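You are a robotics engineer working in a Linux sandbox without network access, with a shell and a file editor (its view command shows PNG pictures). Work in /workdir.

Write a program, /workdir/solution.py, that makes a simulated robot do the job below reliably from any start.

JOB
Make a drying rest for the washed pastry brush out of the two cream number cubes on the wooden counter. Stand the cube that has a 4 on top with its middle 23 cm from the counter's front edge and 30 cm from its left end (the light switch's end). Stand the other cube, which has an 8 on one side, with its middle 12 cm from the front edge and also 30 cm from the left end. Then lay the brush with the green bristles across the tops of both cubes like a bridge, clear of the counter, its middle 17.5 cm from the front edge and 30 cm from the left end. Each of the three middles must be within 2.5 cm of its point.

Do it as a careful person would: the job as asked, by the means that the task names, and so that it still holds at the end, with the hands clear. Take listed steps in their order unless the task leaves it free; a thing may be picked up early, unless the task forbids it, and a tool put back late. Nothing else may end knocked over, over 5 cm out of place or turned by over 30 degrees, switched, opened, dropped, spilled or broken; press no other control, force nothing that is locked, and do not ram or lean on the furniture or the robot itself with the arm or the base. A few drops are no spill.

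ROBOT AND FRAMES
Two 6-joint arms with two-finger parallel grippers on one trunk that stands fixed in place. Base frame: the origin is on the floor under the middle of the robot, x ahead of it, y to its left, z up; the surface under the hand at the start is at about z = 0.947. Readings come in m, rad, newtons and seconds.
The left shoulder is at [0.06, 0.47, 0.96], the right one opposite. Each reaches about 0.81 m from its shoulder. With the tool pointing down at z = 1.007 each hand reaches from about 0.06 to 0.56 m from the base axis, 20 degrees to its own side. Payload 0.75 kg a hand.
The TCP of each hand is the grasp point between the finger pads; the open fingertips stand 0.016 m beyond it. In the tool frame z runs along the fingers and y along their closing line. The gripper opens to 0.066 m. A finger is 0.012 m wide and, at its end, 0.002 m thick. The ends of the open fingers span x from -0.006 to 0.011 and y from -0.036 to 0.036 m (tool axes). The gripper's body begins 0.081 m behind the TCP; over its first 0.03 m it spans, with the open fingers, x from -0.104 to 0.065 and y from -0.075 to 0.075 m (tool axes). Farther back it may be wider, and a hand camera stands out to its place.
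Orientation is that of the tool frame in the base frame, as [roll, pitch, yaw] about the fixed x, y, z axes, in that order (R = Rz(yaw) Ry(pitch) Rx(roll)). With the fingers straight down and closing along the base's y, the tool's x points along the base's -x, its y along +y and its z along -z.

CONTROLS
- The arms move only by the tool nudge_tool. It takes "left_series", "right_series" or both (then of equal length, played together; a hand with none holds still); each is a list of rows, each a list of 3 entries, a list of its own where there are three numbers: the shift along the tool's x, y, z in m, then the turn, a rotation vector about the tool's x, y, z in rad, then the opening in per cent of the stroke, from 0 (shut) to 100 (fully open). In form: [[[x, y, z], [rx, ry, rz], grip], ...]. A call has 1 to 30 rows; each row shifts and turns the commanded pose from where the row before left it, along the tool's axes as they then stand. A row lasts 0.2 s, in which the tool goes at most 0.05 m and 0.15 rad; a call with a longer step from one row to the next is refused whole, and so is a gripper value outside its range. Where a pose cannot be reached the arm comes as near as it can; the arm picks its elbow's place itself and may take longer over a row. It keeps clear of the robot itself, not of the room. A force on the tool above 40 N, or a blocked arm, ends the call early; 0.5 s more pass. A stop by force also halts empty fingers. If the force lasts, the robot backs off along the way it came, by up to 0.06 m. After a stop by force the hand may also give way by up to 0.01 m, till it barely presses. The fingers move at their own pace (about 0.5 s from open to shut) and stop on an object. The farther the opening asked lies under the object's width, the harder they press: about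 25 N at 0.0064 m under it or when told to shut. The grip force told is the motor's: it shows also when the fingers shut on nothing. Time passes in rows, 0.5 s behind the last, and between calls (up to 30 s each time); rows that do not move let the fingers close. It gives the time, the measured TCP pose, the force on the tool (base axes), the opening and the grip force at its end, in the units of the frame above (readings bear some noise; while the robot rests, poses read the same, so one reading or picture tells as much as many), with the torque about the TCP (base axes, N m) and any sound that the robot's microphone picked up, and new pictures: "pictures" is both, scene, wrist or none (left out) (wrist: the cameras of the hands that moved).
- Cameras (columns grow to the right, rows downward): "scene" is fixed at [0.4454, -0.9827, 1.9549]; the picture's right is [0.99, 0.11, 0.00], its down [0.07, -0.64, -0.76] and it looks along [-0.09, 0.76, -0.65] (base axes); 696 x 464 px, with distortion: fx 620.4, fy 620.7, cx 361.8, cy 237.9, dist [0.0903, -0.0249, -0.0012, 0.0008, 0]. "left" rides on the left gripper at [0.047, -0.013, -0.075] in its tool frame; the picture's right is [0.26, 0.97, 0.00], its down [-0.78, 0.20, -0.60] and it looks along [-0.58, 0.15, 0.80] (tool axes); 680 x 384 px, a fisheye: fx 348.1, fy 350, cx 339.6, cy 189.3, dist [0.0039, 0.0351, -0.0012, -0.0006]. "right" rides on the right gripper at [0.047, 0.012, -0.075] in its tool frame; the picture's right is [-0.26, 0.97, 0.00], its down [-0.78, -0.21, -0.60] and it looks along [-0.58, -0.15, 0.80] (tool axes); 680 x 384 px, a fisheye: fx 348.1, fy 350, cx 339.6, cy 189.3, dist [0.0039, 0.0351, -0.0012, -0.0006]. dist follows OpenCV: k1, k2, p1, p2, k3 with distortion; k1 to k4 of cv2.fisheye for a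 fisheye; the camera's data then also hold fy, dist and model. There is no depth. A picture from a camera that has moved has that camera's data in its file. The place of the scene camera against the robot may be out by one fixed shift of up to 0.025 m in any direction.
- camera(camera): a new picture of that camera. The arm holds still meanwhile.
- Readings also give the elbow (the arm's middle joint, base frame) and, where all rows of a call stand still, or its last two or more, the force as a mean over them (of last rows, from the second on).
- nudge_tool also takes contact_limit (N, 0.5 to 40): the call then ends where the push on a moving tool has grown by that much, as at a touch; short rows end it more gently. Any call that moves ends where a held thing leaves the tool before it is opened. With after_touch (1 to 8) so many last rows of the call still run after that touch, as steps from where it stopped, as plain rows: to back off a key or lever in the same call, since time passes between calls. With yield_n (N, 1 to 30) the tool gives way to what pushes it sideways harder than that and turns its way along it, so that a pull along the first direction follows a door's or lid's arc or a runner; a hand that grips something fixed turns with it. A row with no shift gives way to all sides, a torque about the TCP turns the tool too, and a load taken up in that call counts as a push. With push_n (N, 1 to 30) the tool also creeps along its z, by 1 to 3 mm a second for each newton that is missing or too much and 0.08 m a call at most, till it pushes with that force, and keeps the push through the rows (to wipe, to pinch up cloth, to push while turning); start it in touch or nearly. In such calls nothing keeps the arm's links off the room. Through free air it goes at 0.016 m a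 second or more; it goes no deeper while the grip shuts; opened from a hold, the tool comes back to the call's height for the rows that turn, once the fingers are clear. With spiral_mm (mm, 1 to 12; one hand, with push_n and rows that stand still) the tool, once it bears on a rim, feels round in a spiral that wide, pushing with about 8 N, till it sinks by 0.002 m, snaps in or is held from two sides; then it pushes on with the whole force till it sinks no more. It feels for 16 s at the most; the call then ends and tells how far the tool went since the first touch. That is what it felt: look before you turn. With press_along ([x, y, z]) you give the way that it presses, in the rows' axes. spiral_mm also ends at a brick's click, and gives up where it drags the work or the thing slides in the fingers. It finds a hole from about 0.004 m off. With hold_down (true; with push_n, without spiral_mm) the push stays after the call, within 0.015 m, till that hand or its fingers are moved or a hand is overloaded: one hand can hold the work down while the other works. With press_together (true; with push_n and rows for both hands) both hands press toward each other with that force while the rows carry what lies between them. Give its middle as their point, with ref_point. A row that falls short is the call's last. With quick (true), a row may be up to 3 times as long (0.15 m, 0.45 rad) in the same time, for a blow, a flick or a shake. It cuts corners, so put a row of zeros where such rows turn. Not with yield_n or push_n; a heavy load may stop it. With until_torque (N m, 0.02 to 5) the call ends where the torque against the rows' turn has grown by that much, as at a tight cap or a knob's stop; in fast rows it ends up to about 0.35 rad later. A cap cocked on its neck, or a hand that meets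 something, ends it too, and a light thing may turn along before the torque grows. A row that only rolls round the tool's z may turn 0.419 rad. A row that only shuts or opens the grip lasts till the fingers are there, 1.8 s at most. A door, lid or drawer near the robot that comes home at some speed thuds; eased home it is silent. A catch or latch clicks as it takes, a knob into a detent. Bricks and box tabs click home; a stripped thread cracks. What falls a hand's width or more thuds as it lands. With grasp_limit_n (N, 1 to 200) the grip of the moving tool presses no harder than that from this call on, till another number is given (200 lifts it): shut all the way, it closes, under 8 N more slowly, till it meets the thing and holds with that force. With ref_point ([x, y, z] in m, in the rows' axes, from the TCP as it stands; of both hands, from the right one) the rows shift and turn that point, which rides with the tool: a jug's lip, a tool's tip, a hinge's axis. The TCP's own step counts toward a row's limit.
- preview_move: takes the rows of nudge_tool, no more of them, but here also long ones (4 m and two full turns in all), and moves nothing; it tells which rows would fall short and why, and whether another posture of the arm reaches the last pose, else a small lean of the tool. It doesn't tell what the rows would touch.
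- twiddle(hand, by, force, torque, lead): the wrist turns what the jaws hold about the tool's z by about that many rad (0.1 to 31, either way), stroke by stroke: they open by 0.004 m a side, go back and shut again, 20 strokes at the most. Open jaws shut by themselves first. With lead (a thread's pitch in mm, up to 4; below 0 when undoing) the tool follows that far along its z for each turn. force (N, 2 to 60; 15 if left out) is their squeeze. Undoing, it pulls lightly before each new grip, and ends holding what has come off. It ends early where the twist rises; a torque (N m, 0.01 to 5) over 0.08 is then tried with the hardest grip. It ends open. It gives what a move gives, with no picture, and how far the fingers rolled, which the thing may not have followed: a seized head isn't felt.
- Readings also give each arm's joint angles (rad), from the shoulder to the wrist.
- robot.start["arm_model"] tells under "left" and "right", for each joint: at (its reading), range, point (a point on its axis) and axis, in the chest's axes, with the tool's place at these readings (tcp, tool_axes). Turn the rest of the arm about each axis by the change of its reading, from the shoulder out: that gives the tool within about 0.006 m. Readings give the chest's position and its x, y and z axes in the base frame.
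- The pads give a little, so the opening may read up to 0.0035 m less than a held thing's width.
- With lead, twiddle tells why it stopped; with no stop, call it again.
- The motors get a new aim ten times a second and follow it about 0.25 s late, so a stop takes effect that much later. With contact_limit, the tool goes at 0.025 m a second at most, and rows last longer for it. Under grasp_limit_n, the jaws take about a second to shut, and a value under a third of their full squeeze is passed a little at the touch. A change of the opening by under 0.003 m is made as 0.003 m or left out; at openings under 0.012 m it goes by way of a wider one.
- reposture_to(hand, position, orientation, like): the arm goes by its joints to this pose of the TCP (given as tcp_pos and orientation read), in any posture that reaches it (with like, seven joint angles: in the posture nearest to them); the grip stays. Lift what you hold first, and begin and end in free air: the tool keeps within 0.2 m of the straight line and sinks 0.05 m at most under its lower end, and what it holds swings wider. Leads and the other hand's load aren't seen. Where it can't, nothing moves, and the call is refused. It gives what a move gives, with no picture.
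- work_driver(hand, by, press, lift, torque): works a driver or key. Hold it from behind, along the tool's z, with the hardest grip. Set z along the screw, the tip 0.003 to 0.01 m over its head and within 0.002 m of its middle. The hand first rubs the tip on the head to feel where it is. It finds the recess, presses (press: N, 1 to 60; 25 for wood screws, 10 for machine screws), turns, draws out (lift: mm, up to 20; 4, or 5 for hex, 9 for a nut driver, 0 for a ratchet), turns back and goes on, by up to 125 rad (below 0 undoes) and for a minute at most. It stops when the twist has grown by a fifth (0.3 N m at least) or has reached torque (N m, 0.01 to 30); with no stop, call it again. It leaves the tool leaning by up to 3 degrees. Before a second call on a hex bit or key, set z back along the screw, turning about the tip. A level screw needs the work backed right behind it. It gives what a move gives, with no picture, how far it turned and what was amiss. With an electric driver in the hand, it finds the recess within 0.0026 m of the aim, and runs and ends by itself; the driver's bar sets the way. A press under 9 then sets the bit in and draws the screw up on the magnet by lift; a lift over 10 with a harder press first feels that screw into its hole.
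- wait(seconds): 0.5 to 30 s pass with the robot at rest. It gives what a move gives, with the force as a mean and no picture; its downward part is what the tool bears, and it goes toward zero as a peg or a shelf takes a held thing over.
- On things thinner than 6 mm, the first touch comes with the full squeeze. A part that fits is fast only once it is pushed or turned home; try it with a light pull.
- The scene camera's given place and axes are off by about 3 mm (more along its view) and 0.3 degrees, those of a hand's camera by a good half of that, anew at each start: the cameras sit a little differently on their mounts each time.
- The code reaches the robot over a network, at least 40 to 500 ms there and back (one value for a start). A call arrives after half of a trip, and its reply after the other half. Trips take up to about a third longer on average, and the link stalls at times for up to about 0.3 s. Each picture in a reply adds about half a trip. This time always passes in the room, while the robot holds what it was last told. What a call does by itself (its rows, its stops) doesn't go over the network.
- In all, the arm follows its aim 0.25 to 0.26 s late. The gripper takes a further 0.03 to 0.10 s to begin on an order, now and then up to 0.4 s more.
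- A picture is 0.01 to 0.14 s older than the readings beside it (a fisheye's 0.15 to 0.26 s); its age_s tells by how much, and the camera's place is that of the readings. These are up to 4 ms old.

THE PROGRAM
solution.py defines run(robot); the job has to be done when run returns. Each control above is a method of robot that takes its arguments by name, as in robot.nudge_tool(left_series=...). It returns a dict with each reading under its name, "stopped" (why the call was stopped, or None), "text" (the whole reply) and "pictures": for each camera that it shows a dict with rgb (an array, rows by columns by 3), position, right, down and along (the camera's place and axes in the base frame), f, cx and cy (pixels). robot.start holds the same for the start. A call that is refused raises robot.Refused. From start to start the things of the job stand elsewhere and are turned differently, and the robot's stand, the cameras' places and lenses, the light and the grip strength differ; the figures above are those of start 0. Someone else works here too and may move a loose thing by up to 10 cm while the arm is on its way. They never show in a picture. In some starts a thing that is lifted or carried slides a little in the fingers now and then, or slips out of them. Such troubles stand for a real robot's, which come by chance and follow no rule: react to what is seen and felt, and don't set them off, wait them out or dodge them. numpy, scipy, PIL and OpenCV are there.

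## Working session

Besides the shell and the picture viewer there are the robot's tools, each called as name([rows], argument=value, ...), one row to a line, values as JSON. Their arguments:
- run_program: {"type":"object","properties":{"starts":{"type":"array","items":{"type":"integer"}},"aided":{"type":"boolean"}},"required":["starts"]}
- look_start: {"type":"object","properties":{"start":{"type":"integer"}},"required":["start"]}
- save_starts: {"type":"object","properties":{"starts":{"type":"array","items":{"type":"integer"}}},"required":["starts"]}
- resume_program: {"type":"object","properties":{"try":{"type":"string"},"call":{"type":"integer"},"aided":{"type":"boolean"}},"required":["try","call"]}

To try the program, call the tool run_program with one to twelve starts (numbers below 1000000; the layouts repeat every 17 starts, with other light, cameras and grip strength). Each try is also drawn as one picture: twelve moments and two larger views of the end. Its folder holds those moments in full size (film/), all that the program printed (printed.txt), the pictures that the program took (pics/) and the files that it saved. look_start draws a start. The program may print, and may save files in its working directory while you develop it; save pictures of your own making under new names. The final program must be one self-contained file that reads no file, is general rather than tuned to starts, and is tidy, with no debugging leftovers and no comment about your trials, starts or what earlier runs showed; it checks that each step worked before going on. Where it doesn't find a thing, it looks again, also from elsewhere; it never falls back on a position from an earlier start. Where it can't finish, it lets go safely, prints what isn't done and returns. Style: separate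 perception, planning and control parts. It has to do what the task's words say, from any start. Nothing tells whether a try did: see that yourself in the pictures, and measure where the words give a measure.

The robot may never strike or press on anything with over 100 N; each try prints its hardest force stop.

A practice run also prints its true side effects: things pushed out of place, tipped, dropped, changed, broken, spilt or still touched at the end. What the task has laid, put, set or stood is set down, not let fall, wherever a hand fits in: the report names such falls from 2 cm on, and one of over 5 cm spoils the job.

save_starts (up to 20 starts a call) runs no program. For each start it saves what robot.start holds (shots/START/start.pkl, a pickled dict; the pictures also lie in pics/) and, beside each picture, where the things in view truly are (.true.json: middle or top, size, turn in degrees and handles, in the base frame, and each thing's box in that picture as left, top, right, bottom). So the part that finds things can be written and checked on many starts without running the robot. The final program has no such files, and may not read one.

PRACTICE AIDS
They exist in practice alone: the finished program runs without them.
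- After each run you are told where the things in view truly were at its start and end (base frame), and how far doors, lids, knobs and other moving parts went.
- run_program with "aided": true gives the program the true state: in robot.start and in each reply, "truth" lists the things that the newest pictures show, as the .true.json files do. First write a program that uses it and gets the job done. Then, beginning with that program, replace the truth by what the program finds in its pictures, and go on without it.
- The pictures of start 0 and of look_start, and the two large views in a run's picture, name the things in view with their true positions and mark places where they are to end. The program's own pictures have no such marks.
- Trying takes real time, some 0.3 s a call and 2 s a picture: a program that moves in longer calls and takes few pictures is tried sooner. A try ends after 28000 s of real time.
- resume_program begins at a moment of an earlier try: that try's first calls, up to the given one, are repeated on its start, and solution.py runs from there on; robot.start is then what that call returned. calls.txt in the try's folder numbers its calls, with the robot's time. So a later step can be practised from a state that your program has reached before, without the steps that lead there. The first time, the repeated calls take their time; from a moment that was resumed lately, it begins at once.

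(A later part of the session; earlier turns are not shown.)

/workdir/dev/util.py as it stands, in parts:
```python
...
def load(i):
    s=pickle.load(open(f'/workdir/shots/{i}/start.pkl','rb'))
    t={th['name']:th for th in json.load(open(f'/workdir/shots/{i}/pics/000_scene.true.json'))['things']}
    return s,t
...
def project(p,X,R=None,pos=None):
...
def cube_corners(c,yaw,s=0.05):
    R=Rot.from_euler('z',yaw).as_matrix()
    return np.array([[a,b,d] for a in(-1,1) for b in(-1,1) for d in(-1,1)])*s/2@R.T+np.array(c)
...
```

View /workdir/dev/o.png

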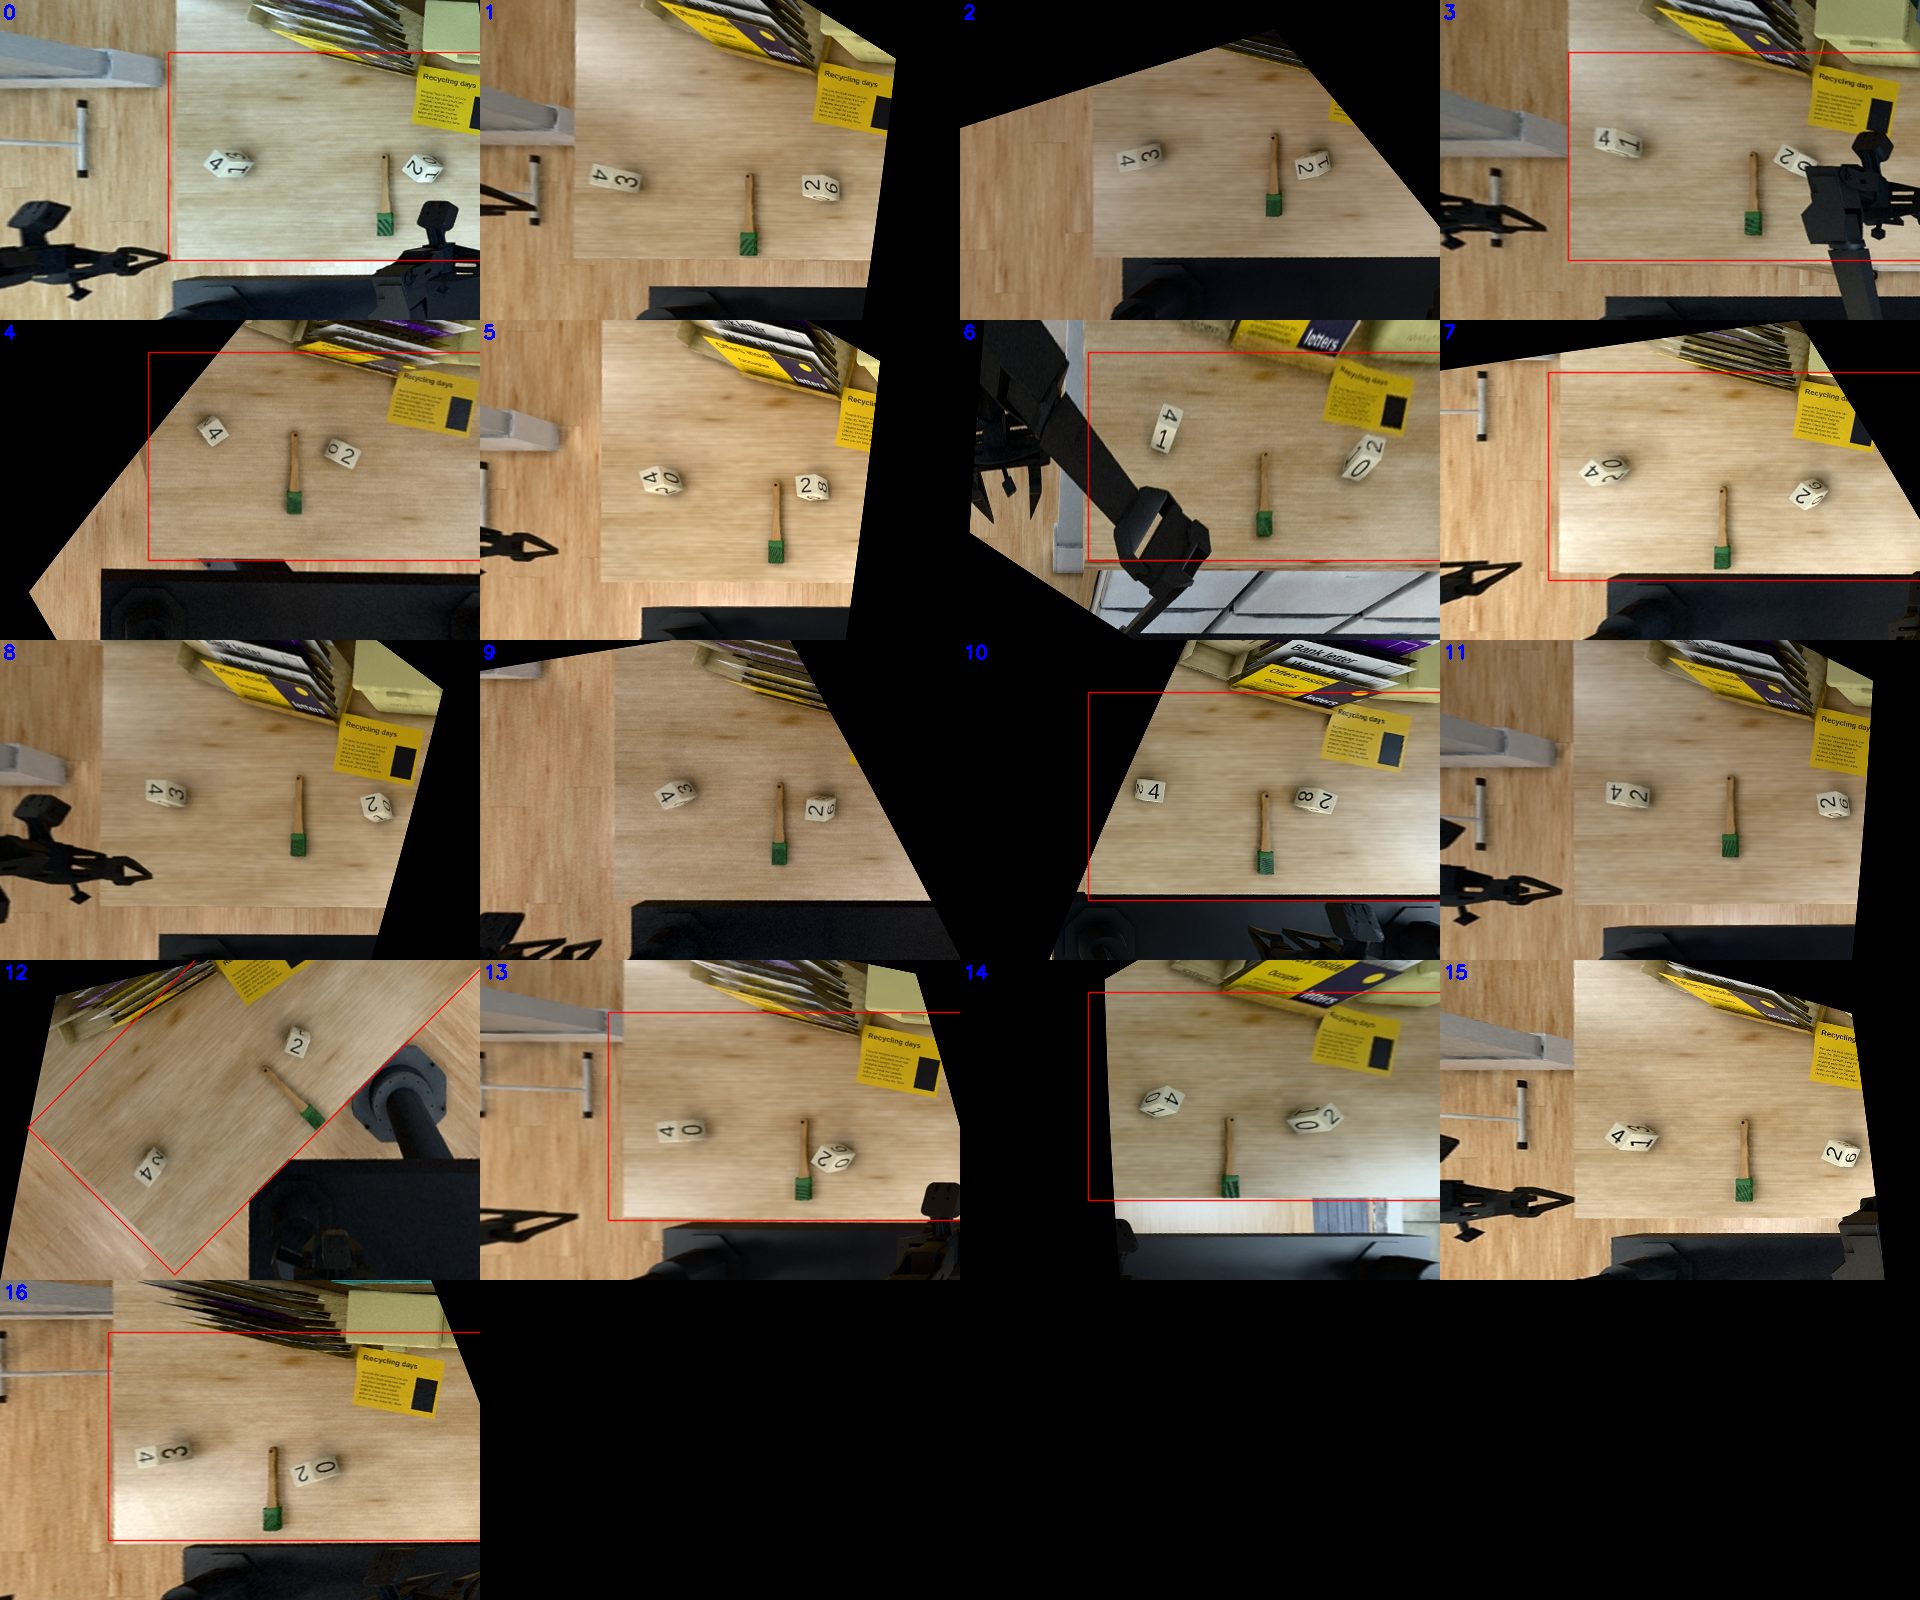

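```bash
cd /workdir; cat > solution.py <<'EOF'
import numpy as np, pickle
from scipy.spatial.transform import Rotation as Rot
DOWN=np.diag([-1.,1,-1])
def ori(yaw,tilt=0): return Rot.from_euler('z',yaw).as_matrix()@Rot.from_euler('y',-tilt).as_matrix()@DOWN
LOG=[]
class Arm:
    def __init__(s,robot,side):
        s.r=robot; s.side=side; s.read(robot.start); s.cp=s.p.copy(); s.cR=s.R.copy(); s.g=100
    def read(s,rep):
        s.p=np.array(rep[s.side+'_tcp_pos']); s.R=Rot.from_euler('xyz',rep[s.side+'_orientation']).as_matrix()
    def go(s,p,R,tag='',step=0.03,**kw):
        p=np.array(p,float); rv=Rot.from_matrix(s.cR.T@R).as_rotvec(); d=p-s.cp
        n=int(max(1,np.ceil(np.linalg.norm(d)/step),np.ceil(np.linalg.norm(rv)/0.12)))
        rows=[]; Rc=s.cR
        for k in range(n):
            rows.append([(Rc.T@d/n).tolist(),(rv/n).tolist(),s.g]); Rc=Rc@Rot.from_rotvec(rv/n).as_matrix()
        if 'contact_limit' not in kw: rows+= [[[0,0,0],[0,0,0],s.g]]*2
        for k in range(0,len(rows),30):
            rep=s.r.nudge_tool(**{s.side+'_series':rows[k:k+30]},**kw)
        s.cp,s.cR=p,R; s.read(rep)
        print(tag,s.side,'cmd',p.round(4),'err mm',((s.p-p)*1000).round(1),'rot',np.degrees(Rot.from_matrix(s.R@R.T).as_rotvec()).round(1),'F',rep[s.side+'_contact_force'],rep['stopped'],rep['clock'])
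        return rep
    def snap(s,tag):
        rep=s.r.camera(camera=s.side); LOG.append((tag,s.side,rep)); return rep
def run(robot):
    T={t['name']:t for t in robot.start['truth']}
    c=T['fridge counter']; cyaw=np.radians(c['yaw']+180); Rz=Rot.from_euler('z',cyaw).as_matrix()
    corner=np.array(c['top'])+Rz@[-.27,.83,0]
    W=lambda a,b,h: corner+Rz@[a,-b,h]
    L=Arm(robot,'left'); R=Arm(robot,'right')
    sh=np.array([.06,.47,.96])
    def rad(p): return np.arctan2(p[1]-sh[1],p[0]-sh[0])
    LOG.append(('start','left',robot.start))
    for k,(a,b,h,y,t) in enumerate([(.12,.15,.2,0,0),(.2,.2,.2,0,-.35),(.2,.15,.2,0.8,-.3),(.15,.15,.2,1.5,0),(.1,.1,.1,1.5,-.3),(.08,.08,.08,0,-.4),(.08,.3,.18,0,-.3),(.1,.4,.18,-.5,-.2)]):
        L.go(W(a,b,h),ori(cyaw+y,t),'corner%d'%k); rep=L.snap('corner%d'%k)
    print(rep['text'])
    c4=np.array(T['left date cube']['centre']); r=rad(c4); u=np.array([np.cos(r),np.sin(r),0])
    for k,(back,h,y,t) in enumerate([(.12,.15,0,0),(.12,.12,.7,0),(.12,.12,-.7,0),(.05,.08,0,0),(.04,.08,1.2,0),(.1,.08,0,.5),(.1,.06,0,.8)]):
        L.go(c4-u*back+[0,0,h],ori(r+y,t),'cube%d'%k); L.snap('cube%d'%k)
    L.go(W(.15,.25,.12),ori(cyaw))
    b=np.array(T['pastry brush']['centre'])
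    for k,(d,y,t) in enumerate([((-.12,.12,.15),-.5,0),((-.1,.05,.1),0,0),((-.05,.03,.07),0,.3)]):
        p=b+Rz@d
        if np.linalg.norm((p-sh)[:2])<.54: L.go(p,ori(cyaw+y,t),'brush%d'%k); L.snap('brush%d'%k)
    for k,(a,bb) in enumerate([(.05,.05),(.12,.3),(.23,.3)]):
        L.go(W(a,bb,.12),ori(cyaw)); L.go(W(a,bb,.05),ori(cyaw),'above')
        rep=L.go(W(a,bb,-.01),ori(cyaw),'touch',step=0.005,contact_limit=6); print(rep['text']); L.snap('touch%d'%k)
        L.cp=L.p.copy()
        L.go(W(a,bb,.12),ori(cyaw),'up')
    LOG.append(('end','left',robot.camera(camera='scene')))
    pickle.dump(LOG,open('log.pkl','wb'))
EOF
```

```text
(no output)
```

run_program(starts=[14], aided=true)

```text
start 14: the program ran to its end; ended at 82 s after 53 calls; force stops 0; side effects: none; picture: runs/003_start14/film.png
truly, at the start (base frame, m): left date cube middle [0.538, 0.346, 0.972], turned 154.0 degrees; fridge counter top [0.57, -0.3, 0.947], turned -180.0 degrees; right date cube middle [0.497, -0.034, 0.972], turned -48.0 degrees; pastry brush middle [0.402, 0.15, 0.953], turned 180.0 degrees
truly, at the end (base frame, m): left date cube middle [0.538, 0.346, 0.972], turned 154.0 degrees; right date cube middle [0.497, -0.034, 0.972], turned -48.0 degrees; pastry brush middle [0.402, 0.15, 0.953], turned 180.0 degrees; letter middle [0.81, 0.044, 1.011], turned -104.0 degrees; letter middle [0.824, 0.02, 1.024], turned -104.0 degrees; letter middle [0.846, 0.031, 1.044], turned -104.0 degrees; block calendar middle [0.9, 0.227, 1.013], turned -110.0 degrees; letter middle [0.86, 0.013, 1.05], turned -104.0 degrees; letter middle [0.883, 0.026, 1.07], turned -104.0 degrees; letter rack middle [0.865, 0.022, 1.047], turned -104.0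 degrees; letter middle [0.896, 0.002, 1.083], turned -104.0 degrees
truly, parts that move: left freezer door turns from 0 (shut) to 102 (open) degrees: 0 at the start, 0 to 0 on the way, 0 at the end
] rot [  0.7 -10.3  -0. ] F [-4.7, 2.6, -3.6] stopped in row 13 (left hand): the force on the tool changed by as much as was asked; the commanded pose now lies on the row's line, as far along as the tool got 70.4
clock: 70.4
left_tcp_pos: [0.42, 0.2295, 0.9645]
left_orientation: [3.129, 0.18, 3.14]
left_contact_force: [-4.7, 2.6, -3.6]
left_torque: [-0.23, -0.37, -0.01]
left_grip_width: 0.0659
left_gripper_force: 0.1
left_joint angles: [0.642, 0.195, 0.0, 1.651, -0.126, 1.161, 0.682]
left_elbow: [0.1541, 0.4001, 1.243]
right_tcp_pos: [0.3003, -0.4706, 1.1592]
right_orientation: [-3.14, -0.007, -3.14]
right_contact_force: [-0.9, -0.7, 0.5]
right_torque: [-0.02, 0.0, 0.04]
right_grip_width: 0.0659
right_gripper_force: 0.0
right_joint angles: [0.0, -0.335, 0.0, 1.58, -0.002, 1.904, -0.003]
right_elbow: [0.0179, -0.47, 1.2628]
left joints allow a turn about the tool's z of: [3.665, -2.269]
chest position: [-0.0001, 0.0, 0.96]
chest axes: [[1.0, 0.0, 0.0], [0.0, 1.0, 0.0], [0.0, 0.0, 1.0]]
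stopped in row 13 (left hand): the force on the tool changed by as much as was asked; the commanded pose now lies on the row's line, as far along as the tool got
up left cmd [0.42  0.23  1.067] err mm [-16.5  -1.3 -11.6] rot [ 2.4 -8.6  0. ] F [-0.3, 0.8, -8.8] None 72.6
 left cmd [0.53  0.23  1.067] err mm [-21.2  -1.7  20.9] rot [ 1.3 -9.9 -0.1] F [-21.8, 13.2, -14.0] None 74.5
above left cmd [0.53  0.23  0.997] err mm [-8.4 -0.7 18.6] rot [ 1.5 -9.4 -0.5] F [12.1, -7.7, 7.3] None 76.2
touch left cmd [0.53  0.23  0.937] err mm [ 2.9  0.3 28. ] rot [  0.9 -10.2  -0.1] F [3.7, -2.4, 8.3] None 79.5
clock: 79.5
left_tcp_pos: [0.5329, 0.2303, 0.965]
left_orientation: [3.126, 0.178, 3.139]
left_contact_force: [3.7, -2.4, 8.3]
left_torque: [0.21, 0.3, 0.0]
left_grip_width: 0.0659
left_gripper_force: 0.1
left_joint angles: [0.506, 0.524, 0.0, 1.141, -0.101, 1.33, 0.522]
left_elbow: [0.2359, 0.3718, 1.1901]
right_tcp_pos: [0.3003, -0.4706, 1.1591]
right_orientation: [-3.14, -0.007, -3.14]
right_contact_force: [0.1, -0.6, 0.8]
right_torque: [0.02, -0.02, -0.01]
right_grip_width: 0.0659
right_gripper_force: 0.1
right_joint angles: [0.0, -0.335, 0.0, 1.58, -0.002, 1.904, -0.003]
right_elbow: [0.0179, -0.47, 1.2628]
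left joints allow a turn about the tool's z of: [3.491, -2.443]
chest position: [-0.0001, 0.0, 0.96]
chest axes: [[1.0, 0.0, 0.0], [0.0, 1.0, 0.0], [0.0, 0.0, 1.0]]
up left cmd [0.53  0.23  1.067] err mm [-14.3  -0.3 -28.1] rot [ 2.2 -7.9  0.4] F [-1.8, 2.2, -8.8] None 81.7
```

```bash
cd /workdir; ls runs/003_start14 runs/003_start14/film; grep -E "cmd \[" runs/003_start14/printed.txt | cut -c1-190; head -8 runs/003_start14/calls.txt | cut -c1-300
```

```text
runs/003_start14:
calls.txt
film
film.png
log.pkl
pics
printed.txt
solution.py

runs/003_start14/film:
00_0s.png
01_5s.png
02_17s.png
03_23s.png
04_29s.png
05_42s.png
06_49s.png
07_63s.png
08_70s.png
09_76s.png
10_82s.png
11_82s.png
corner0 left cmd [0.42  0.38  1.147] err mm [-1.6 -0.2 -6.3] rot [ 0.8  0.4 -0. ] F [-15.0, 4.4, -13.6] None 3.8
corner1 left cmd [0.5   0.33  1.147] err mm [-40.9  25.3  -7.7] rot [ 0.9 -9.9 -0. ] F [-23.3, 7.5, -17.0] None 5.4
corner2 left cmd [0.5   0.38  1.147] err mm [-35.7  22.3 -15.1] rot [ 0.9 -8.4 -0.6] F [22.5, -2.3, 12.5] None 8.2
corner3 left cmd [0.45  0.38  1.147] err mm [-36.1  22.8 -20.4] rot [ 0.9 -8.7 -0.4] F [15.9, -1.6, 9.0] None 11.0
corner4 left cmd [0.4   0.43  1.047] err mm [-19.4  24.5 -24.6] rot [ 0.2 -9.  -0.2] F [13.1, 1.2, 5.3] None 13.4
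corner5 left cmd [0.38  0.45  1.027] err mm [-18.9  24.6 -22.6] rot [  0.7 -10.    0.3] F [-8.0, 0.7, -3.4] None 17.4
corner6 left cmd [0.38  0.23  1.127] err mm [-36.   23.4 -28.8] rot [  1.3 -10.    0.1] F [-12.1, 9.6, -9.3] None 20.6
corner7 left cmd [0.4   0.13  1.127] err mm [-36.5  23.7 -27.6] rot [  1.2 -10.1   0.3] F [-14.2, 17.5, -12.9] None 23.0
cube0 left cmd [0.4218 0.3761 1.122 ] err mm [-33.5  20.8 -23.1] rot [ 1.2 -8.8 -0.2] F [12.9, -5.6, 7.7] None 26.2
cube1 left cmd [0.4218 0.3761 1.092 ] err mm [-29.   22.9 -18.2] rot [ 0.8 -9.6 -0.2] F [7.3, -3.3, 6.9] None 28.7
cube2 left cmd [0.4218 0.3761 1.092 ] err mm [-29.6  23.6 -19.4] rot [ 0.9 -9.4  0.4] F [3.8, -1.0, 3.4] None 32.5
cube3 left cmd [0.4896 0.3586 1.052 ] err mm [-26.5  23.3  -5.7] rot [ 0.6 -9.6 -0.3] F [-14.3, 3.2, -8.4] None 35.1
cube4 left cmd [0.4993 0.356  1.052 ] err mm [-26.1  24.3  -5.7] rot [ 0.7 -9.6 -0.2] F [-12.4, 3.1, -5.1] None 38.5
cube5 left cmd [0.4412 0.3711 1.052 ] err mm [-22.4  23.3 -18.8] rot [ 1.1 -9.1  0.1] F [12.4, -4.6, 5.4] None 42.1
cube6 left cmd [0.4412 0.3711 1.032 ] err mm [-18.8  23.6 -18.9] rot [ 0.9 -8.7 -0.2] F [12.1, -3.8, 2.0] None 44.1
 left cmd [0.45  0.28  1.067] err mm [-27.1  26.7 -14.8] rot [  1.3 -10.   -0.3] F [-13.9, 7.9, -7.9] None 46.9
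brush0 left cmd [0.282 0.27  1.103] err mm [-25.7  21.  -45.9] rot [ 1.3 -9.9  0.2] F [9.1, -7.0, 4.5] None 49.2
brush1 left cmd [0.302 0.2   1.053] err mm [-21.8  28.3 -41.9] rot [ 1.5 -9.8 -0.1] F [-6.3, 11.2, -3.4] None 51.6
brush2 left cmd [0.352 0.18  1.023] err mm [-15.9  26.7 -29.3] rot [  0.8 -10.3   0.4] F [1.4, -0.7, 7.0] None 53.6
 left cmd [0.35  0.48  1.067] err mm [-25.6  23.1 -30.1] rot [ 0.8 -9.9  0.2] F [-9.4, -3.1, -7.7] None 57.2
above left cmd [0.35  0.48  0.997] err mm [-11.7  25.3 -24.5] rot [  0.8 -10.4   0.2] F [0.9, -0.3, 7.5] None 58.9
touch left cmd [0.35  0.48  0.937] err mm [-10.   25.4  27.7] rot [  0.9 -10.5   0.1] F [1.3, 0.4, -0.6] stopped in row 4 (left hand): the force on the tool changed by as much as was asked; 
up left cmd [0.35  0.48  1.067] err mm [-20.4  -1.   -6.7] rot [ 0.6 -8.7  0.1] F [1.8, 2.3, -9.1] None 62.6
 left cmd [0.42  0.23  1.067] err mm [-20.1   0.1   9.2] rot [ 1.  -9.9  0.2] F [-11.7, 11.1, -9.6] None 65.5
above left cmd [0.42  0.23  0.997] err mm [-8.4  0.1 14.3] rot [  0.8 -10.2  -0. ] F [2.5, -2.8, 7.5] None 67.2
touch left cmd [0.42  0.23  0.937] err mm [ 0.  -0.5 27.5] rot [  0.7 -10.3  -0. ] F [-4.7, 2.6, -3.6] stopped in row 13 (left hand): the force on the tool changed by as much as was asked; t
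up left cmd [0.42  0.23  1.067] err mm [-16.5  -1.3 -11.6] rot [ 2.4 -8.6  0. ] F [-0.3, 0.8, -8.8] None 72.6
 left cmd [0.53  0.23  1.067] err mm [-21.2  -1.7  20.9] rot [ 1.3 -9.9 -0.1] F [-21.8, 13.2, -14.0] None 74.5
above left cmd [0.53  0.23  0.997] err mm [-8.4 -0.7 18.6] rot [ 1.5 -9.4 -0.5] F [12.1, -7.7, 7.3] None 76.2
touch left cmd [0.53  0.23  0.937] err mm [ 2.9  0.3 28. ] rot [  0.9 -10.2  -0.1] F [3.7, -2.4, 8.3] None 79.5
up left cmd [0.53  0.23  1.067] err mm [-14.3  -0.3 -28.1] rot [ 2.2 -7.9  0.4] F [-1.8, 2.2, -8.8] None 81.7
1 3.8 s nudge_tool
2 4.0 s camera
3 5.4 s nudge_tool
4 5.6 s camera
5 8.2 s nudge_tool
6 8.4 s camera
7 11.0 s nudge_tool
8 11.2 s camera
```

View /workdir/runs/003_start14/film.png

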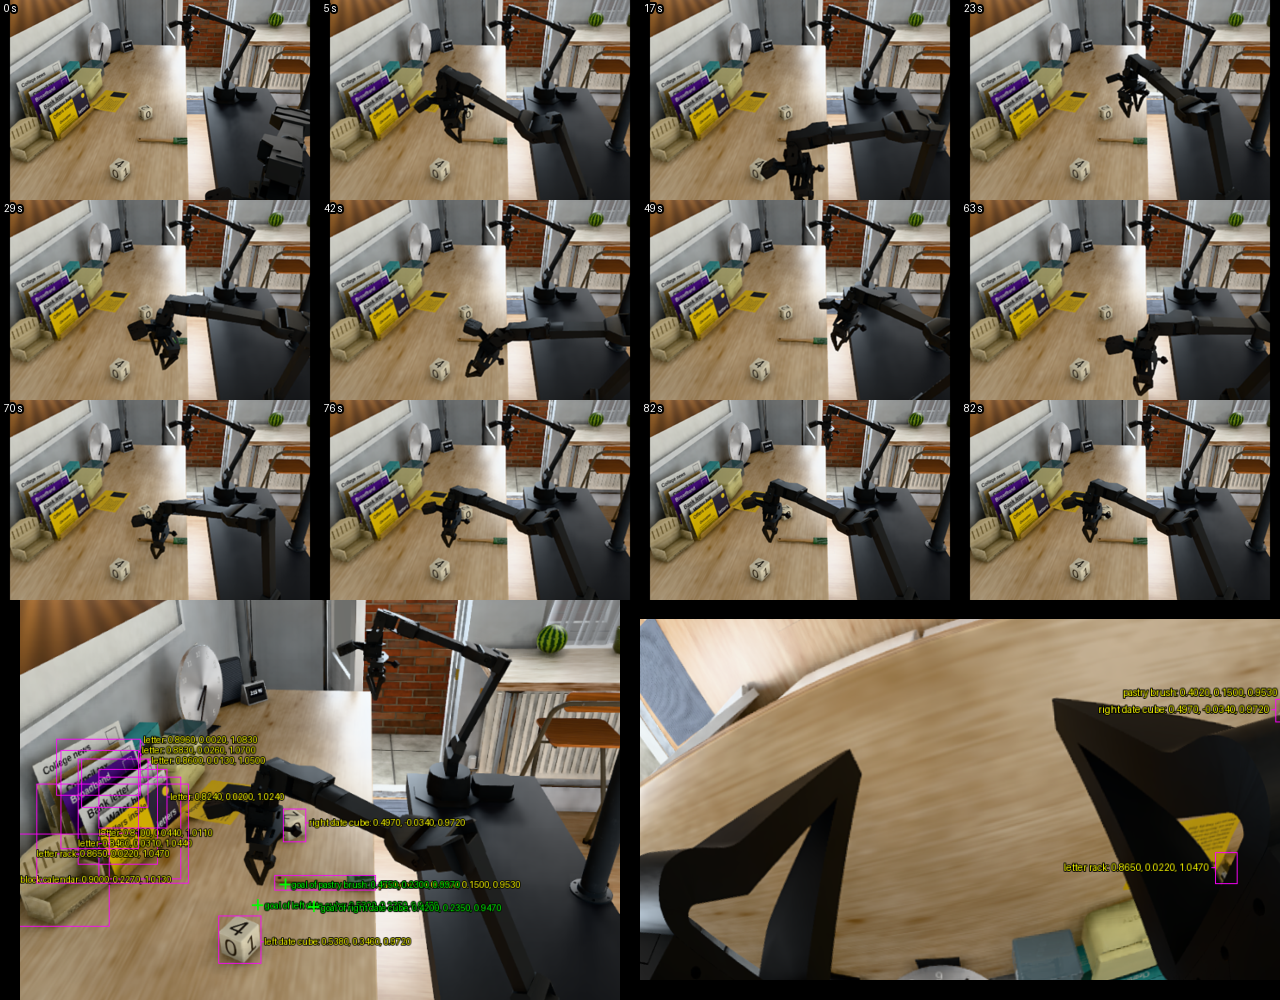

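```bash
cd /workdir; cat > dev/v3.py <<'EOF'
import sys; sys.path.insert(0,'dev')
from util import *
LOG=pickle.load(open(sys.argv[1]+'/log.pkl','rb'))
T={t['name']:t for t in LOG[0][2]['truth']}
c=T['fridge counter']; Rz=Rot.from_euler('z',c['yaw']+180,degrees=True).as_matrix(); corner=np.array(c['top'])+Rz@[-.27,.83,0]
tiles=[]
for tag,side,rep in LOG:
    if tag not in sys.argv[2:]: continue
    p=rep['pictures'][side]; im=p['rgb'].copy()
    for d in ([.7,0,0],[0,-1.,0]):
        uv=project(p,corner+np.linspace(0,1,40)[:,None]*(Rz@d))
        for u in uv: cv2.circle(im,tuple(np.int32(u)),1,(255,0,0),-1)
    for n in ['left date cube','right date cube']:
        for u in project(p,cube_corners(T[n]['centre'],np.radians(T[n]['yaw']))): cv2.circle(im,tuple(np.int32(u)),2,(255,0,0),-1)
    cv2.putText(im,tag,(3,18),0,0.6,(0,0,255),2); tiles.append(im)
while len(tiles)%3: tiles.append(tiles[0]*0)
cv2.imwrite('dev/o.png',np.vstack([np.hstack(tiles[r*3:r*3+3]) for r in range(len(tiles)//3)])[...,::-1])
EOF
python3 dev/v3.py runs/003_start14 corner0 corner1 corner2 corner3 corner5 corner6 cube1 cube3 cube4 cube6 brush1 brush2
```

```text
(no output)
```

View /workdir/dev/o.png

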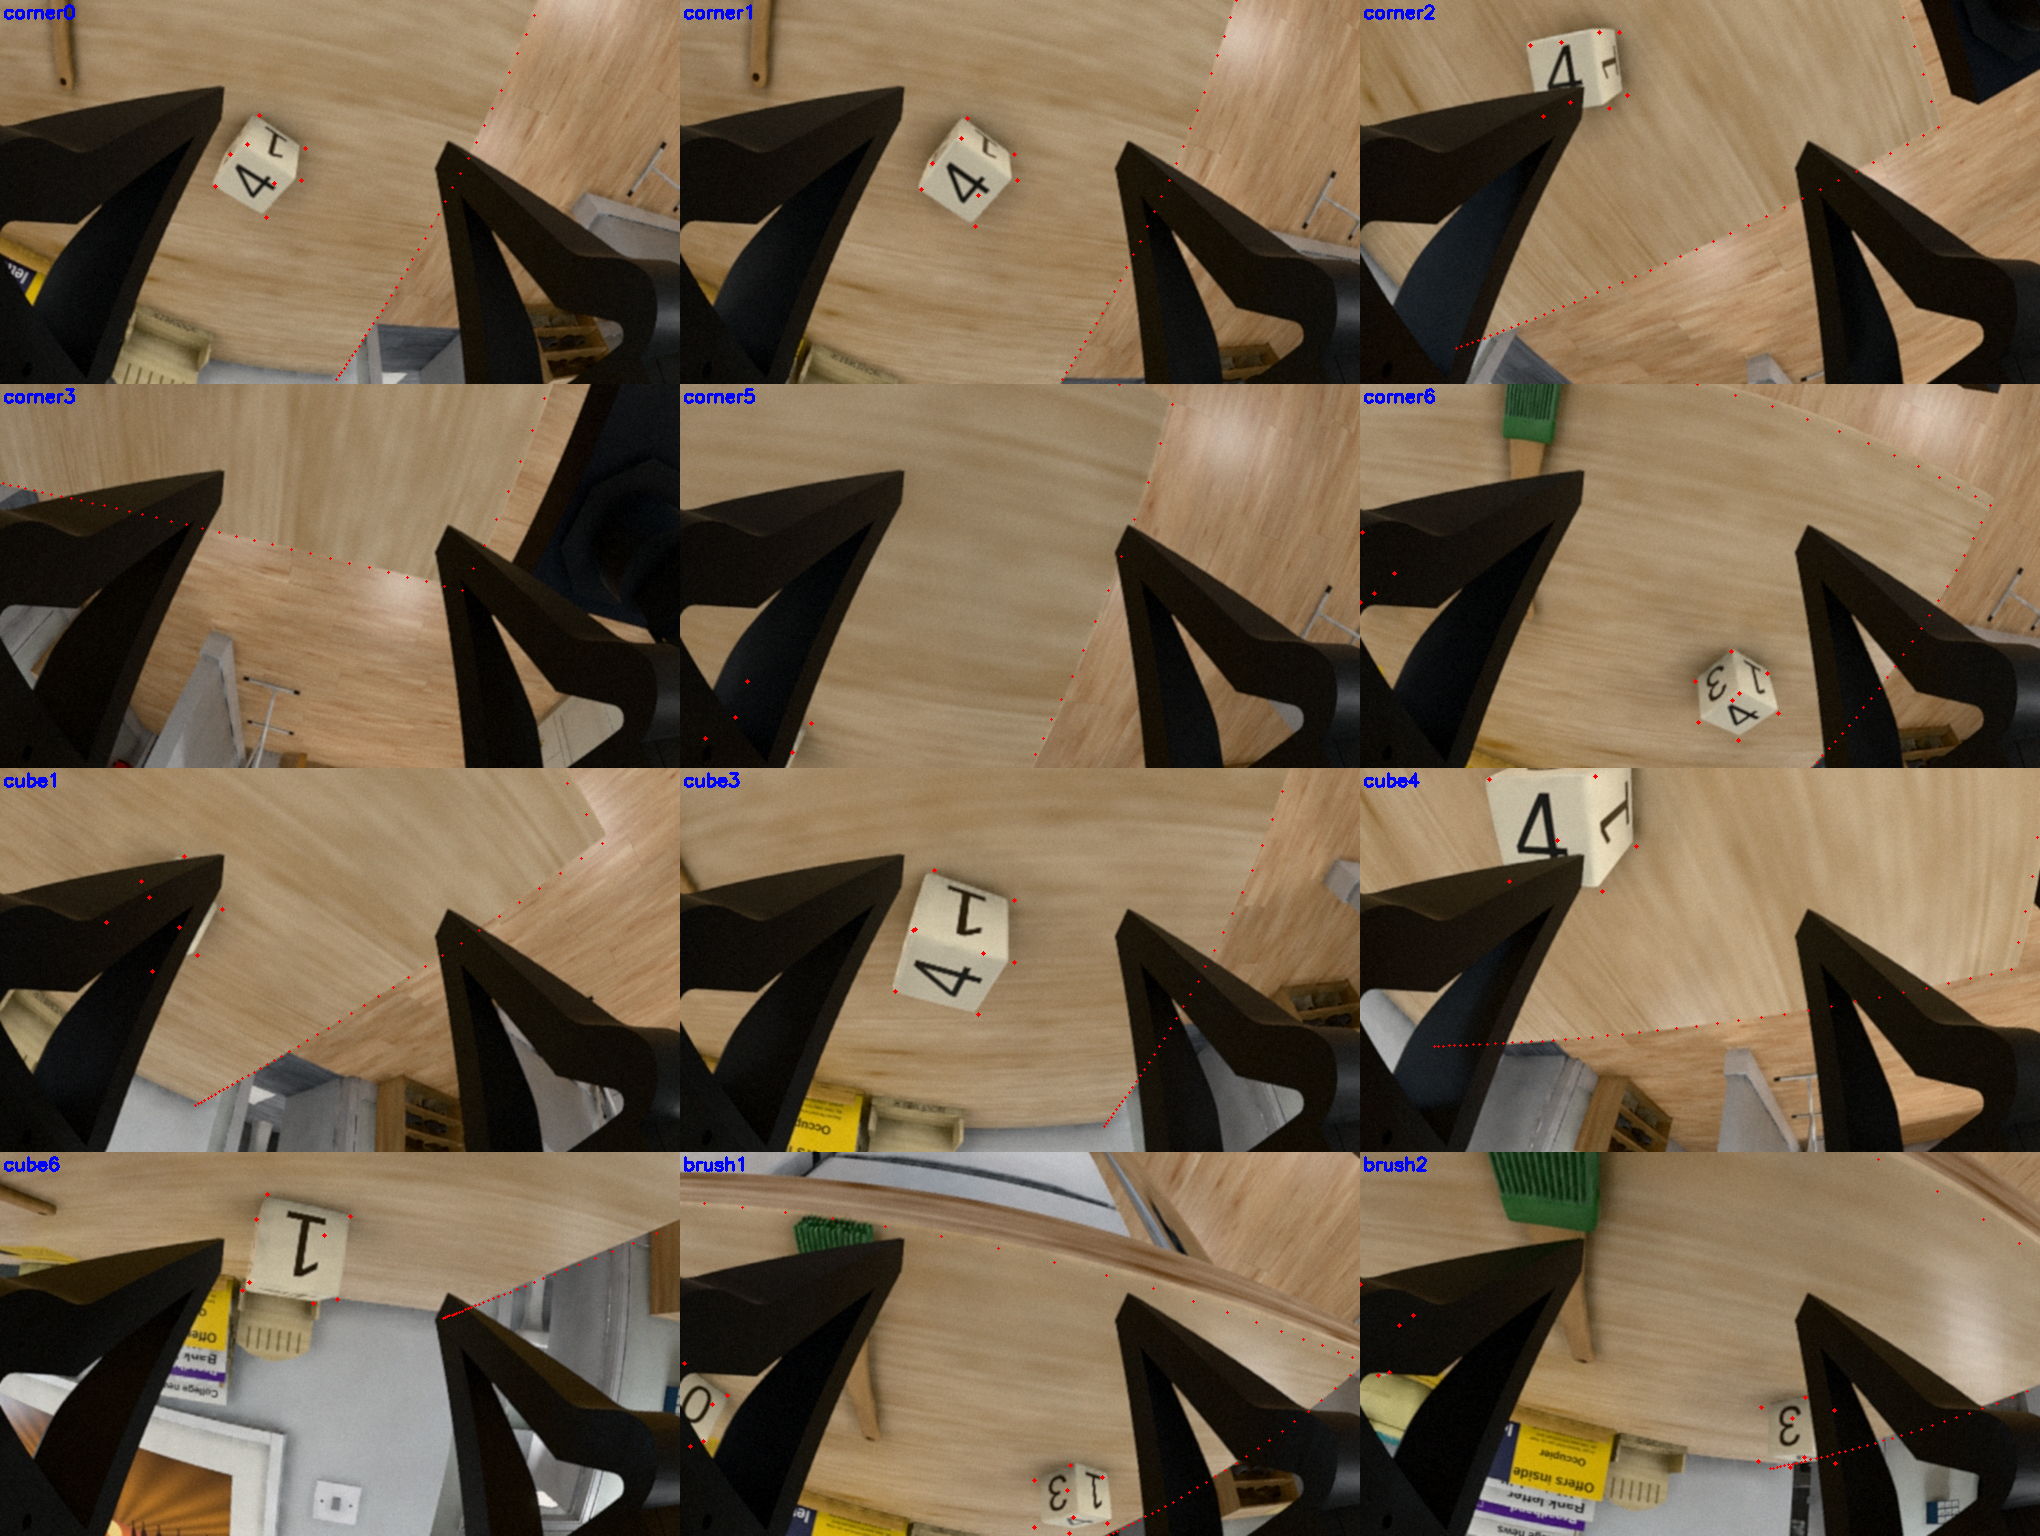

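```bash
cd /workdir; cat > solution.py <<'EOF'
import numpy as np, pickle
from scipy.spatial.transform import Rotation as Rot
DOWN=np.diag([-1.,1,-1])
def ori(yaw,tilt=0): return Rot.from_euler('z',yaw).as_matrix()@Rot.from_euler('y',-tilt).as_matrix()@DOWN
LOG=[]
def reach(sh,p,R):
    w=p-0.2*R[:,2]-sh; d=np.linalg.norm(w)
    if d>0.598: return False
    el=np.arctan2(w[2],np.hypot(*w[:2]))-np.arccos((d*d+.09-.306**2)/(2*d*.3))
    u=np.r_[w[:2]/np.hypot(*w[:2])*np.cos(el),np.sin(el)]
    return 0.2<np.arccos(u@R[:,2])<2.13
class Arm:
    def __init__(s,robot,side):
        s.r=robot; s.side=side; s.read(robot.start); s.cp=s.p.copy(); s.cR=s.R.copy(); s.g=100; s.sh=np.array([.06,.47 if side=='left' else -.47,.96])
    def read(s,rep):
        s.p=np.array(rep[s.side+'_tcp_pos']); s.R=Rot.from_euler('xyz',rep[s.side+'_orientation']).as_matrix()
    def go(s,p,R,tag='',step=0.03,**kw):
        p=np.array(p,float); rv=Rot.from_matrix(s.cR.T@R).as_rotvec(); d=p-s.cp
        n=int(max(1,np.ceil(np.linalg.norm(d)/step),np.ceil(np.linalg.norm(rv)/0.12)))
        rows=[]; Rc=s.cR
        for k in range(n):
            rows.append([(Rc.T@d/n).tolist(),(rv/n).tolist(),s.g]); Rc=Rc@Rot.from_rotvec(rv/n).as_matrix()
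        for k in range(0,len(rows),30):
            rep=s.r.nudge_tool(**{s.side+'_series':rows[k:k+30]},**kw)
        s.cp,s.cR=p,R; s.read(rep)
        print(tag,s.side[0],'cmd',p.round(3),'err',((s.p-p)*1000).round(1),'rot',np.degrees(Rot.from_matrix(s.R@R.T).as_rotvec()).round(1),'F',rep[s.side+'_contact_force'],str(rep['stopped'])[:20])
        ex=[l for l in rep['text'].split('\n') if not l.startswith(('left','right','chest','clock'))]
        if ex: print('   EXTRA',ex)
        return rep
    def snap(s,tag):
        s.r.wait(seconds=0.5)
        p0=s.p
        rep=s.r.camera(camera=s.side); s.read(rep); LOG.append((tag,s.side,rep)); print('    drift',((s.p-p0)*1000).round(1)); return rep
    def look(s,p,R,tag):
        if reach(s.sh,p,R): s.go(p,R,tag); s.snap(tag)
        else: print('skip',tag)
def run(robot):
    T={t['name']:t for t in robot.start['truth']}
    c=T['fridge counter']; cyaw=np.radians(c['yaw']+180); Rz=Rot.from_euler('z',cyaw).as_matrix()
    corner=np.array(c['top'])+Rz@[-.27,.83,0]
    W=lambda a,b,h: corner+Rz@[a,-b,h]
    L=Arm(robot,'left'); R=Arm(robot,'right')
    def rad(A,p): return np.arctan2(p[1]-A.sh[1],p[0]-A.sh[0])
    LOG.append(('start','left',robot.start))
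    for k,(a,b,h,y,t) in enumerate([(.12,.15,.18,0,0),(.08,.25,.2,0,0),(.15,.15,.15,0.8,0),(.12,.08,.13,1.5,0),(.1,.2,.15,2.0,0),(.1,.15,.15,0.8,0),(.08,.35,.18,-.3,0),(.12,.35,.15,-1.3,0),(.12,.3,.15,-2.2,0)]):
        L.look(W(a,b,h),ori(cyaw+y,t),'corner%d'%k)
    for A,name in [(L,'left date cube'),(L if np.linalg.norm(T['right date cube']['centre']-L.sh)<np.linalg.norm(T['right date cube']['centre']-R.sh) else R,'right date cube')]:
        c4=np.array(T[name]['centre']); r=rad(A,c4); cy=np.radians(T[name]['yaw']); cy=r+(cy-r+np.pi/4)%(np.pi/2)-np.pi/4
        A.go(np.r_[A.cp[:2],1.1],A.cR)
        for k,(back,h,y,t) in enumerate([(.14,.13,r,0),(.08,.1,cy,0),(.04,.07,cy,0),(0,.065,cy,0),(.08,.08,cy,.5),(.04,.06,cy,.5),(.08,.07,cy,.8),(.14,.13,r,.3)]):
            u=np.array([np.cos(y),np.sin(y),0])
            A.look(c4-u*back+[0,0,h],ori(y,t),name[0]+'cube%d'%k)
    b=np.array(T['pastry brush']['centre'])
    A=L if np.linalg.norm(b-L.sh)<np.linalg.norm(b-R.sh) else R
    if A is L and np.linalg.norm(R.cp[:2]-b[:2])<.4: R.go([.3,-.47,1.15],ori(0))
    if A is R and np.linalg.norm(L.cp[:2]-b[:2])<.4: L.go([.3,.47,1.15],ori(0))
    r=rad(A,b)-cyaw
    for k,(back,h,y,t) in enumerate([(.15,.15,r,0),(.1,.1,r,0),(.1,.15,0,0),(.05,.1,0,0),(.02,.1,0,0),(0,.06,0,0),(0,.04,0,0),(0.03,.07,0,.4)]):
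        u=np.array([np.cos(y+cyaw),np.sin(y+cyaw),0])
        A.look(b-u*back+[0,0,h],ori(cyaw+y,t),'brush%d'%k)
    A.go(np.r_[A.cp[:2],1.08],A.cR)
    if A is R: R.go([.3,-.47,1.15],ori(0))
    L.go(np.r_[L.cp[:2],1.08],L.cR)
    P=W(.15,.28,.1); L.go(P,ori(cyaw))
    for ax in (2,0,1):
        for d in (.004,.008,.012,.008,.004,0,-.004,-.008,-.012,-.008,-.004,0):
            L.go(P+np.eye(3)[ax]*d,ori(cyaw),'hyst%d %.0f'%(ax,d*1000))
    for k,(a,bb) in enumerate([(.05,.05),(.12,.3)]):
        L.go(W(a,bb,.1),ori(cyaw)); L.go(W(a,bb,.05),ori(cyaw),'above')
        for h in (.04,.03,.025,.02,.015,.01,.005,0,-.005): L.go(W(a,bb,h),ori(cyaw),'touch')
        L.snap('touch%d'%k)
        L.go(W(a,bb,.1),ori(cyaw),'up')
    L.g=0; L.go(L.cp,L.cR); L.snap('shut')
    L.go(W(.2,.3,.3),ori(cyaw),'far')
    LOG.append(('end','left',robot.camera(camera='scene')))
    pickle.dump(LOG,open('log.pkl','wb'))
EOF
```

```text
(no output)
```

run_program(starts=[10,0,6], aided=true)

```text
start 10: the program crashed; ended at 3 s after 3 calls; force stops 0; side effects: none; picture: runs/004_start10/film.png
truly, at the start (base frame, m): left date cube middle [0.519, 0.382, 0.972], turned -97.0 degrees; fridge counter top [0.52, -0.3, 0.947], turned -180.0 degrees; right date cube middle [0.495, -0.026, 0.972], turned 69.0 degrees; pastry brush middle [0.407, 0.079, 0.953], turned 180.0 degrees
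truly, at the end (base frame, m): left date cube middle [0.519, 0.382, 0.972], turned -97.0 degrees; fridge counter top [0.52, -0.3, 0.947], turned -180.0 degrees; right date cube middle [0.495, -0.026, 0.972], turned 69.0 degrees; pastry brush middle [0.407, 0.079, 0.953], turned 180.0 degrees
corner0 l cmd [0.37  0.38  1.127] err [-2.9  0.3  1.6] rot [ 0.   0.6 -0. ] F [-12.4, 3.2, -8.5] None
Traceback (most recent call last):
  File "solution.py", line 46, in run
    L.look(W(a,b,h),ori(cyaw+y,t),'corner%d'%k)
    ~~~~~~^^^^^^^^^^^^^^^^^^^^^^^^^^^^^^^^^^^^^
  File "solution.py", line 35, in look
    if reach(s.sh,p,R): s.go(p,R,tag); s.snap(tag)
                                       ~~~~~~^^^^^
  File "solution.py", line 33, in snap
    rep=s.r.camera(camera=s.side); s.read(rep); LOG.append((tag,s.side,rep)); print('    drift',((s.p-p0)*1000).round(1)); return rep
                                   ~~~~~~^^^^^
  File "solution.py", line 16, in read
    s.p=np.array(rep[s.side+'_tcp_pos']); s.R=Rot.from_euler('xyz',rep[s.side+'_orientation']).as_matrix()
                 ~~~^^^^^^^^^^^^^^^^^^^
KeyError: 'left_tcp_pos'

start 0: the program crashed; ended at 3 s after 3 calls; force stops 0; side effects: none; picture: runs/004_start0/film.png
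truly, at the start (base frame, m): left date cube middle [0.499, 0.268, 0.972], turned -129.0 degrees; fridge counter top [0.52, -0.4, 0.947], turned -180.0 degrees; right date cube middle [0.483, -0.214, 0.972], turned 141.0 degrees; pastry brush middle [0.417, -0.102, 0.953], turned 180.0 degrees
truly, at the end (base frame, m): left date cube middle [0.499, 0.268, 0.972], turned -129.0 degrees; fridge counter top [0.52, -0.4, 0.947], turned -180.0 degrees; right date cube middle [0.483, -0.214, 0.972], turned 141.0 degrees; pastry brush middle [0.417, -0.102, 0.953], turned 180.0 degrees
corner0 l cmd [0.37  0.28  1.127] err [ 2.2 -2.  -5.5] rot [0.6 1.2 0.2] F [14.0, -9.9, 8.4] None
Traceback (most recent call last):
  File "solution.py", line 46, in run
    L.look(W(a,b,h),ori(cyaw+y,t),'corner%d'%k)
    ~~~~~~^^^^^^^^^^^^^^^^^^^^^^^^^^^^^^^^^^^^^
  File "solution.py", line 35, in look
    if reach(s.sh,p,R): s.go(p,R,tag); s.snap(tag)
                                       ~~~~~~^^^^^
  File "solution.py", line 33, in snap
    rep=s.r.camera(camera=s.side); s.read(rep); LOG.append((tag,s.side,rep)); print('    drift',((s.p-p0)*1000).round(1)); return rep
                                   ~~~~~~^^^^^
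  File "solution.py", line 16, in read
    s.p=np.array(rep[s.side+'_tcp_pos']); s.R=Rot.from_euler('xyz',rep[s.side+'_orientation']).as_matrix()
                 ~~~^^^^^^^^^^^^^^^^^^^
KeyError: 'left_tcp_pos'

start 6: the program crashed; ended at 5 s after 3 calls; force stops 0; side effects: none; picture: runs/004_start6/film.png
truly, at the start (base frame, m): left date cube middle [0.593, 0.34, 0.972], turned 159.0 degrees; fridge counter top [0.57, -0.3, 0.947], turned -180.0 degrees; right date cube middle [0.526, -0.142, 0.972], turned -13.0 degrees; pastry brush middle [0.457, 0.085, 0.953], turned 180.0 degrees
truly, at the end (base frame, m): left date cube middle [0.593, 0.34, 0.972], turned 159.0 degrees; fridge counter top [0.57, -0.3, 0.947], turned -180.0 degrees; right date cube middle [0.526, -0.142, 0.972], turned -13.0 degrees; pastry brush middle [0.457, 0.085, 0.953], turned 180.0 degrees
corner0 l cmd [0.42  0.38  1.127] err [-2.3 -0.2 -3.3] rot [ 0.8  0.3 -0. ] F [-14.5, 3.5, -11.3] None
Traceback (most recent call last):
  File "solution.py", line 46, in run
    L.look(W(a,b,h),ori(cyaw+y,t),'corner%d'%k)
    ~~~~~~^^^^^^^^^^^^^^^^^^^^^^^^^^^^^^^^^^^^^
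  File "solution.py", line 35, in look
    if reach(s.sh,p,R): s.go(p,R,tag); s.snap(tag)
                                       ~~~~~~^^^^^
  File "solution.py", line 33, in snap
    rep=s.r.camera(camera=s.side); s.read(rep); LOG.append((tag,s.side,rep)); print('    drift',((s.p-p0)*1000).round(1)); return rep
                                   ~~~~~~^^^^^
  File "solution.py", line 16, in read
    s.p=np.array(rep[s.side+'_tcp_pos']); s.R=Rot.from_euler('xyz',rep[s.side+'_orientation']).as_matrix()
                 ~~~^^^^^^^^^^^^^^^^^^^
KeyError: 'left_tcp_pos'
```

```bash
cd /workdir; python3 - <<'EOF'
s=open('solution.py').read()
s=s.replace("""        s.r.wait(seconds=0.5)
        p0=s.p
        rep=s.r.camera(camera=s.side); s.read(rep);""","""        w=s.r.wait(seconds=0.5)
        p0=s.p
        rep={**w,**s.r.camera(camera=s.side)}; s.read(w);""")
s=s.replace("    pickle.dump(LOG,open('log.pkl','wb'))","    pickle.dump(LOG,open('log.pkl','wb')); print('.\\n'*40)")
open('solution.py','w').write(s)
EOF
```

```text
(no output)
```

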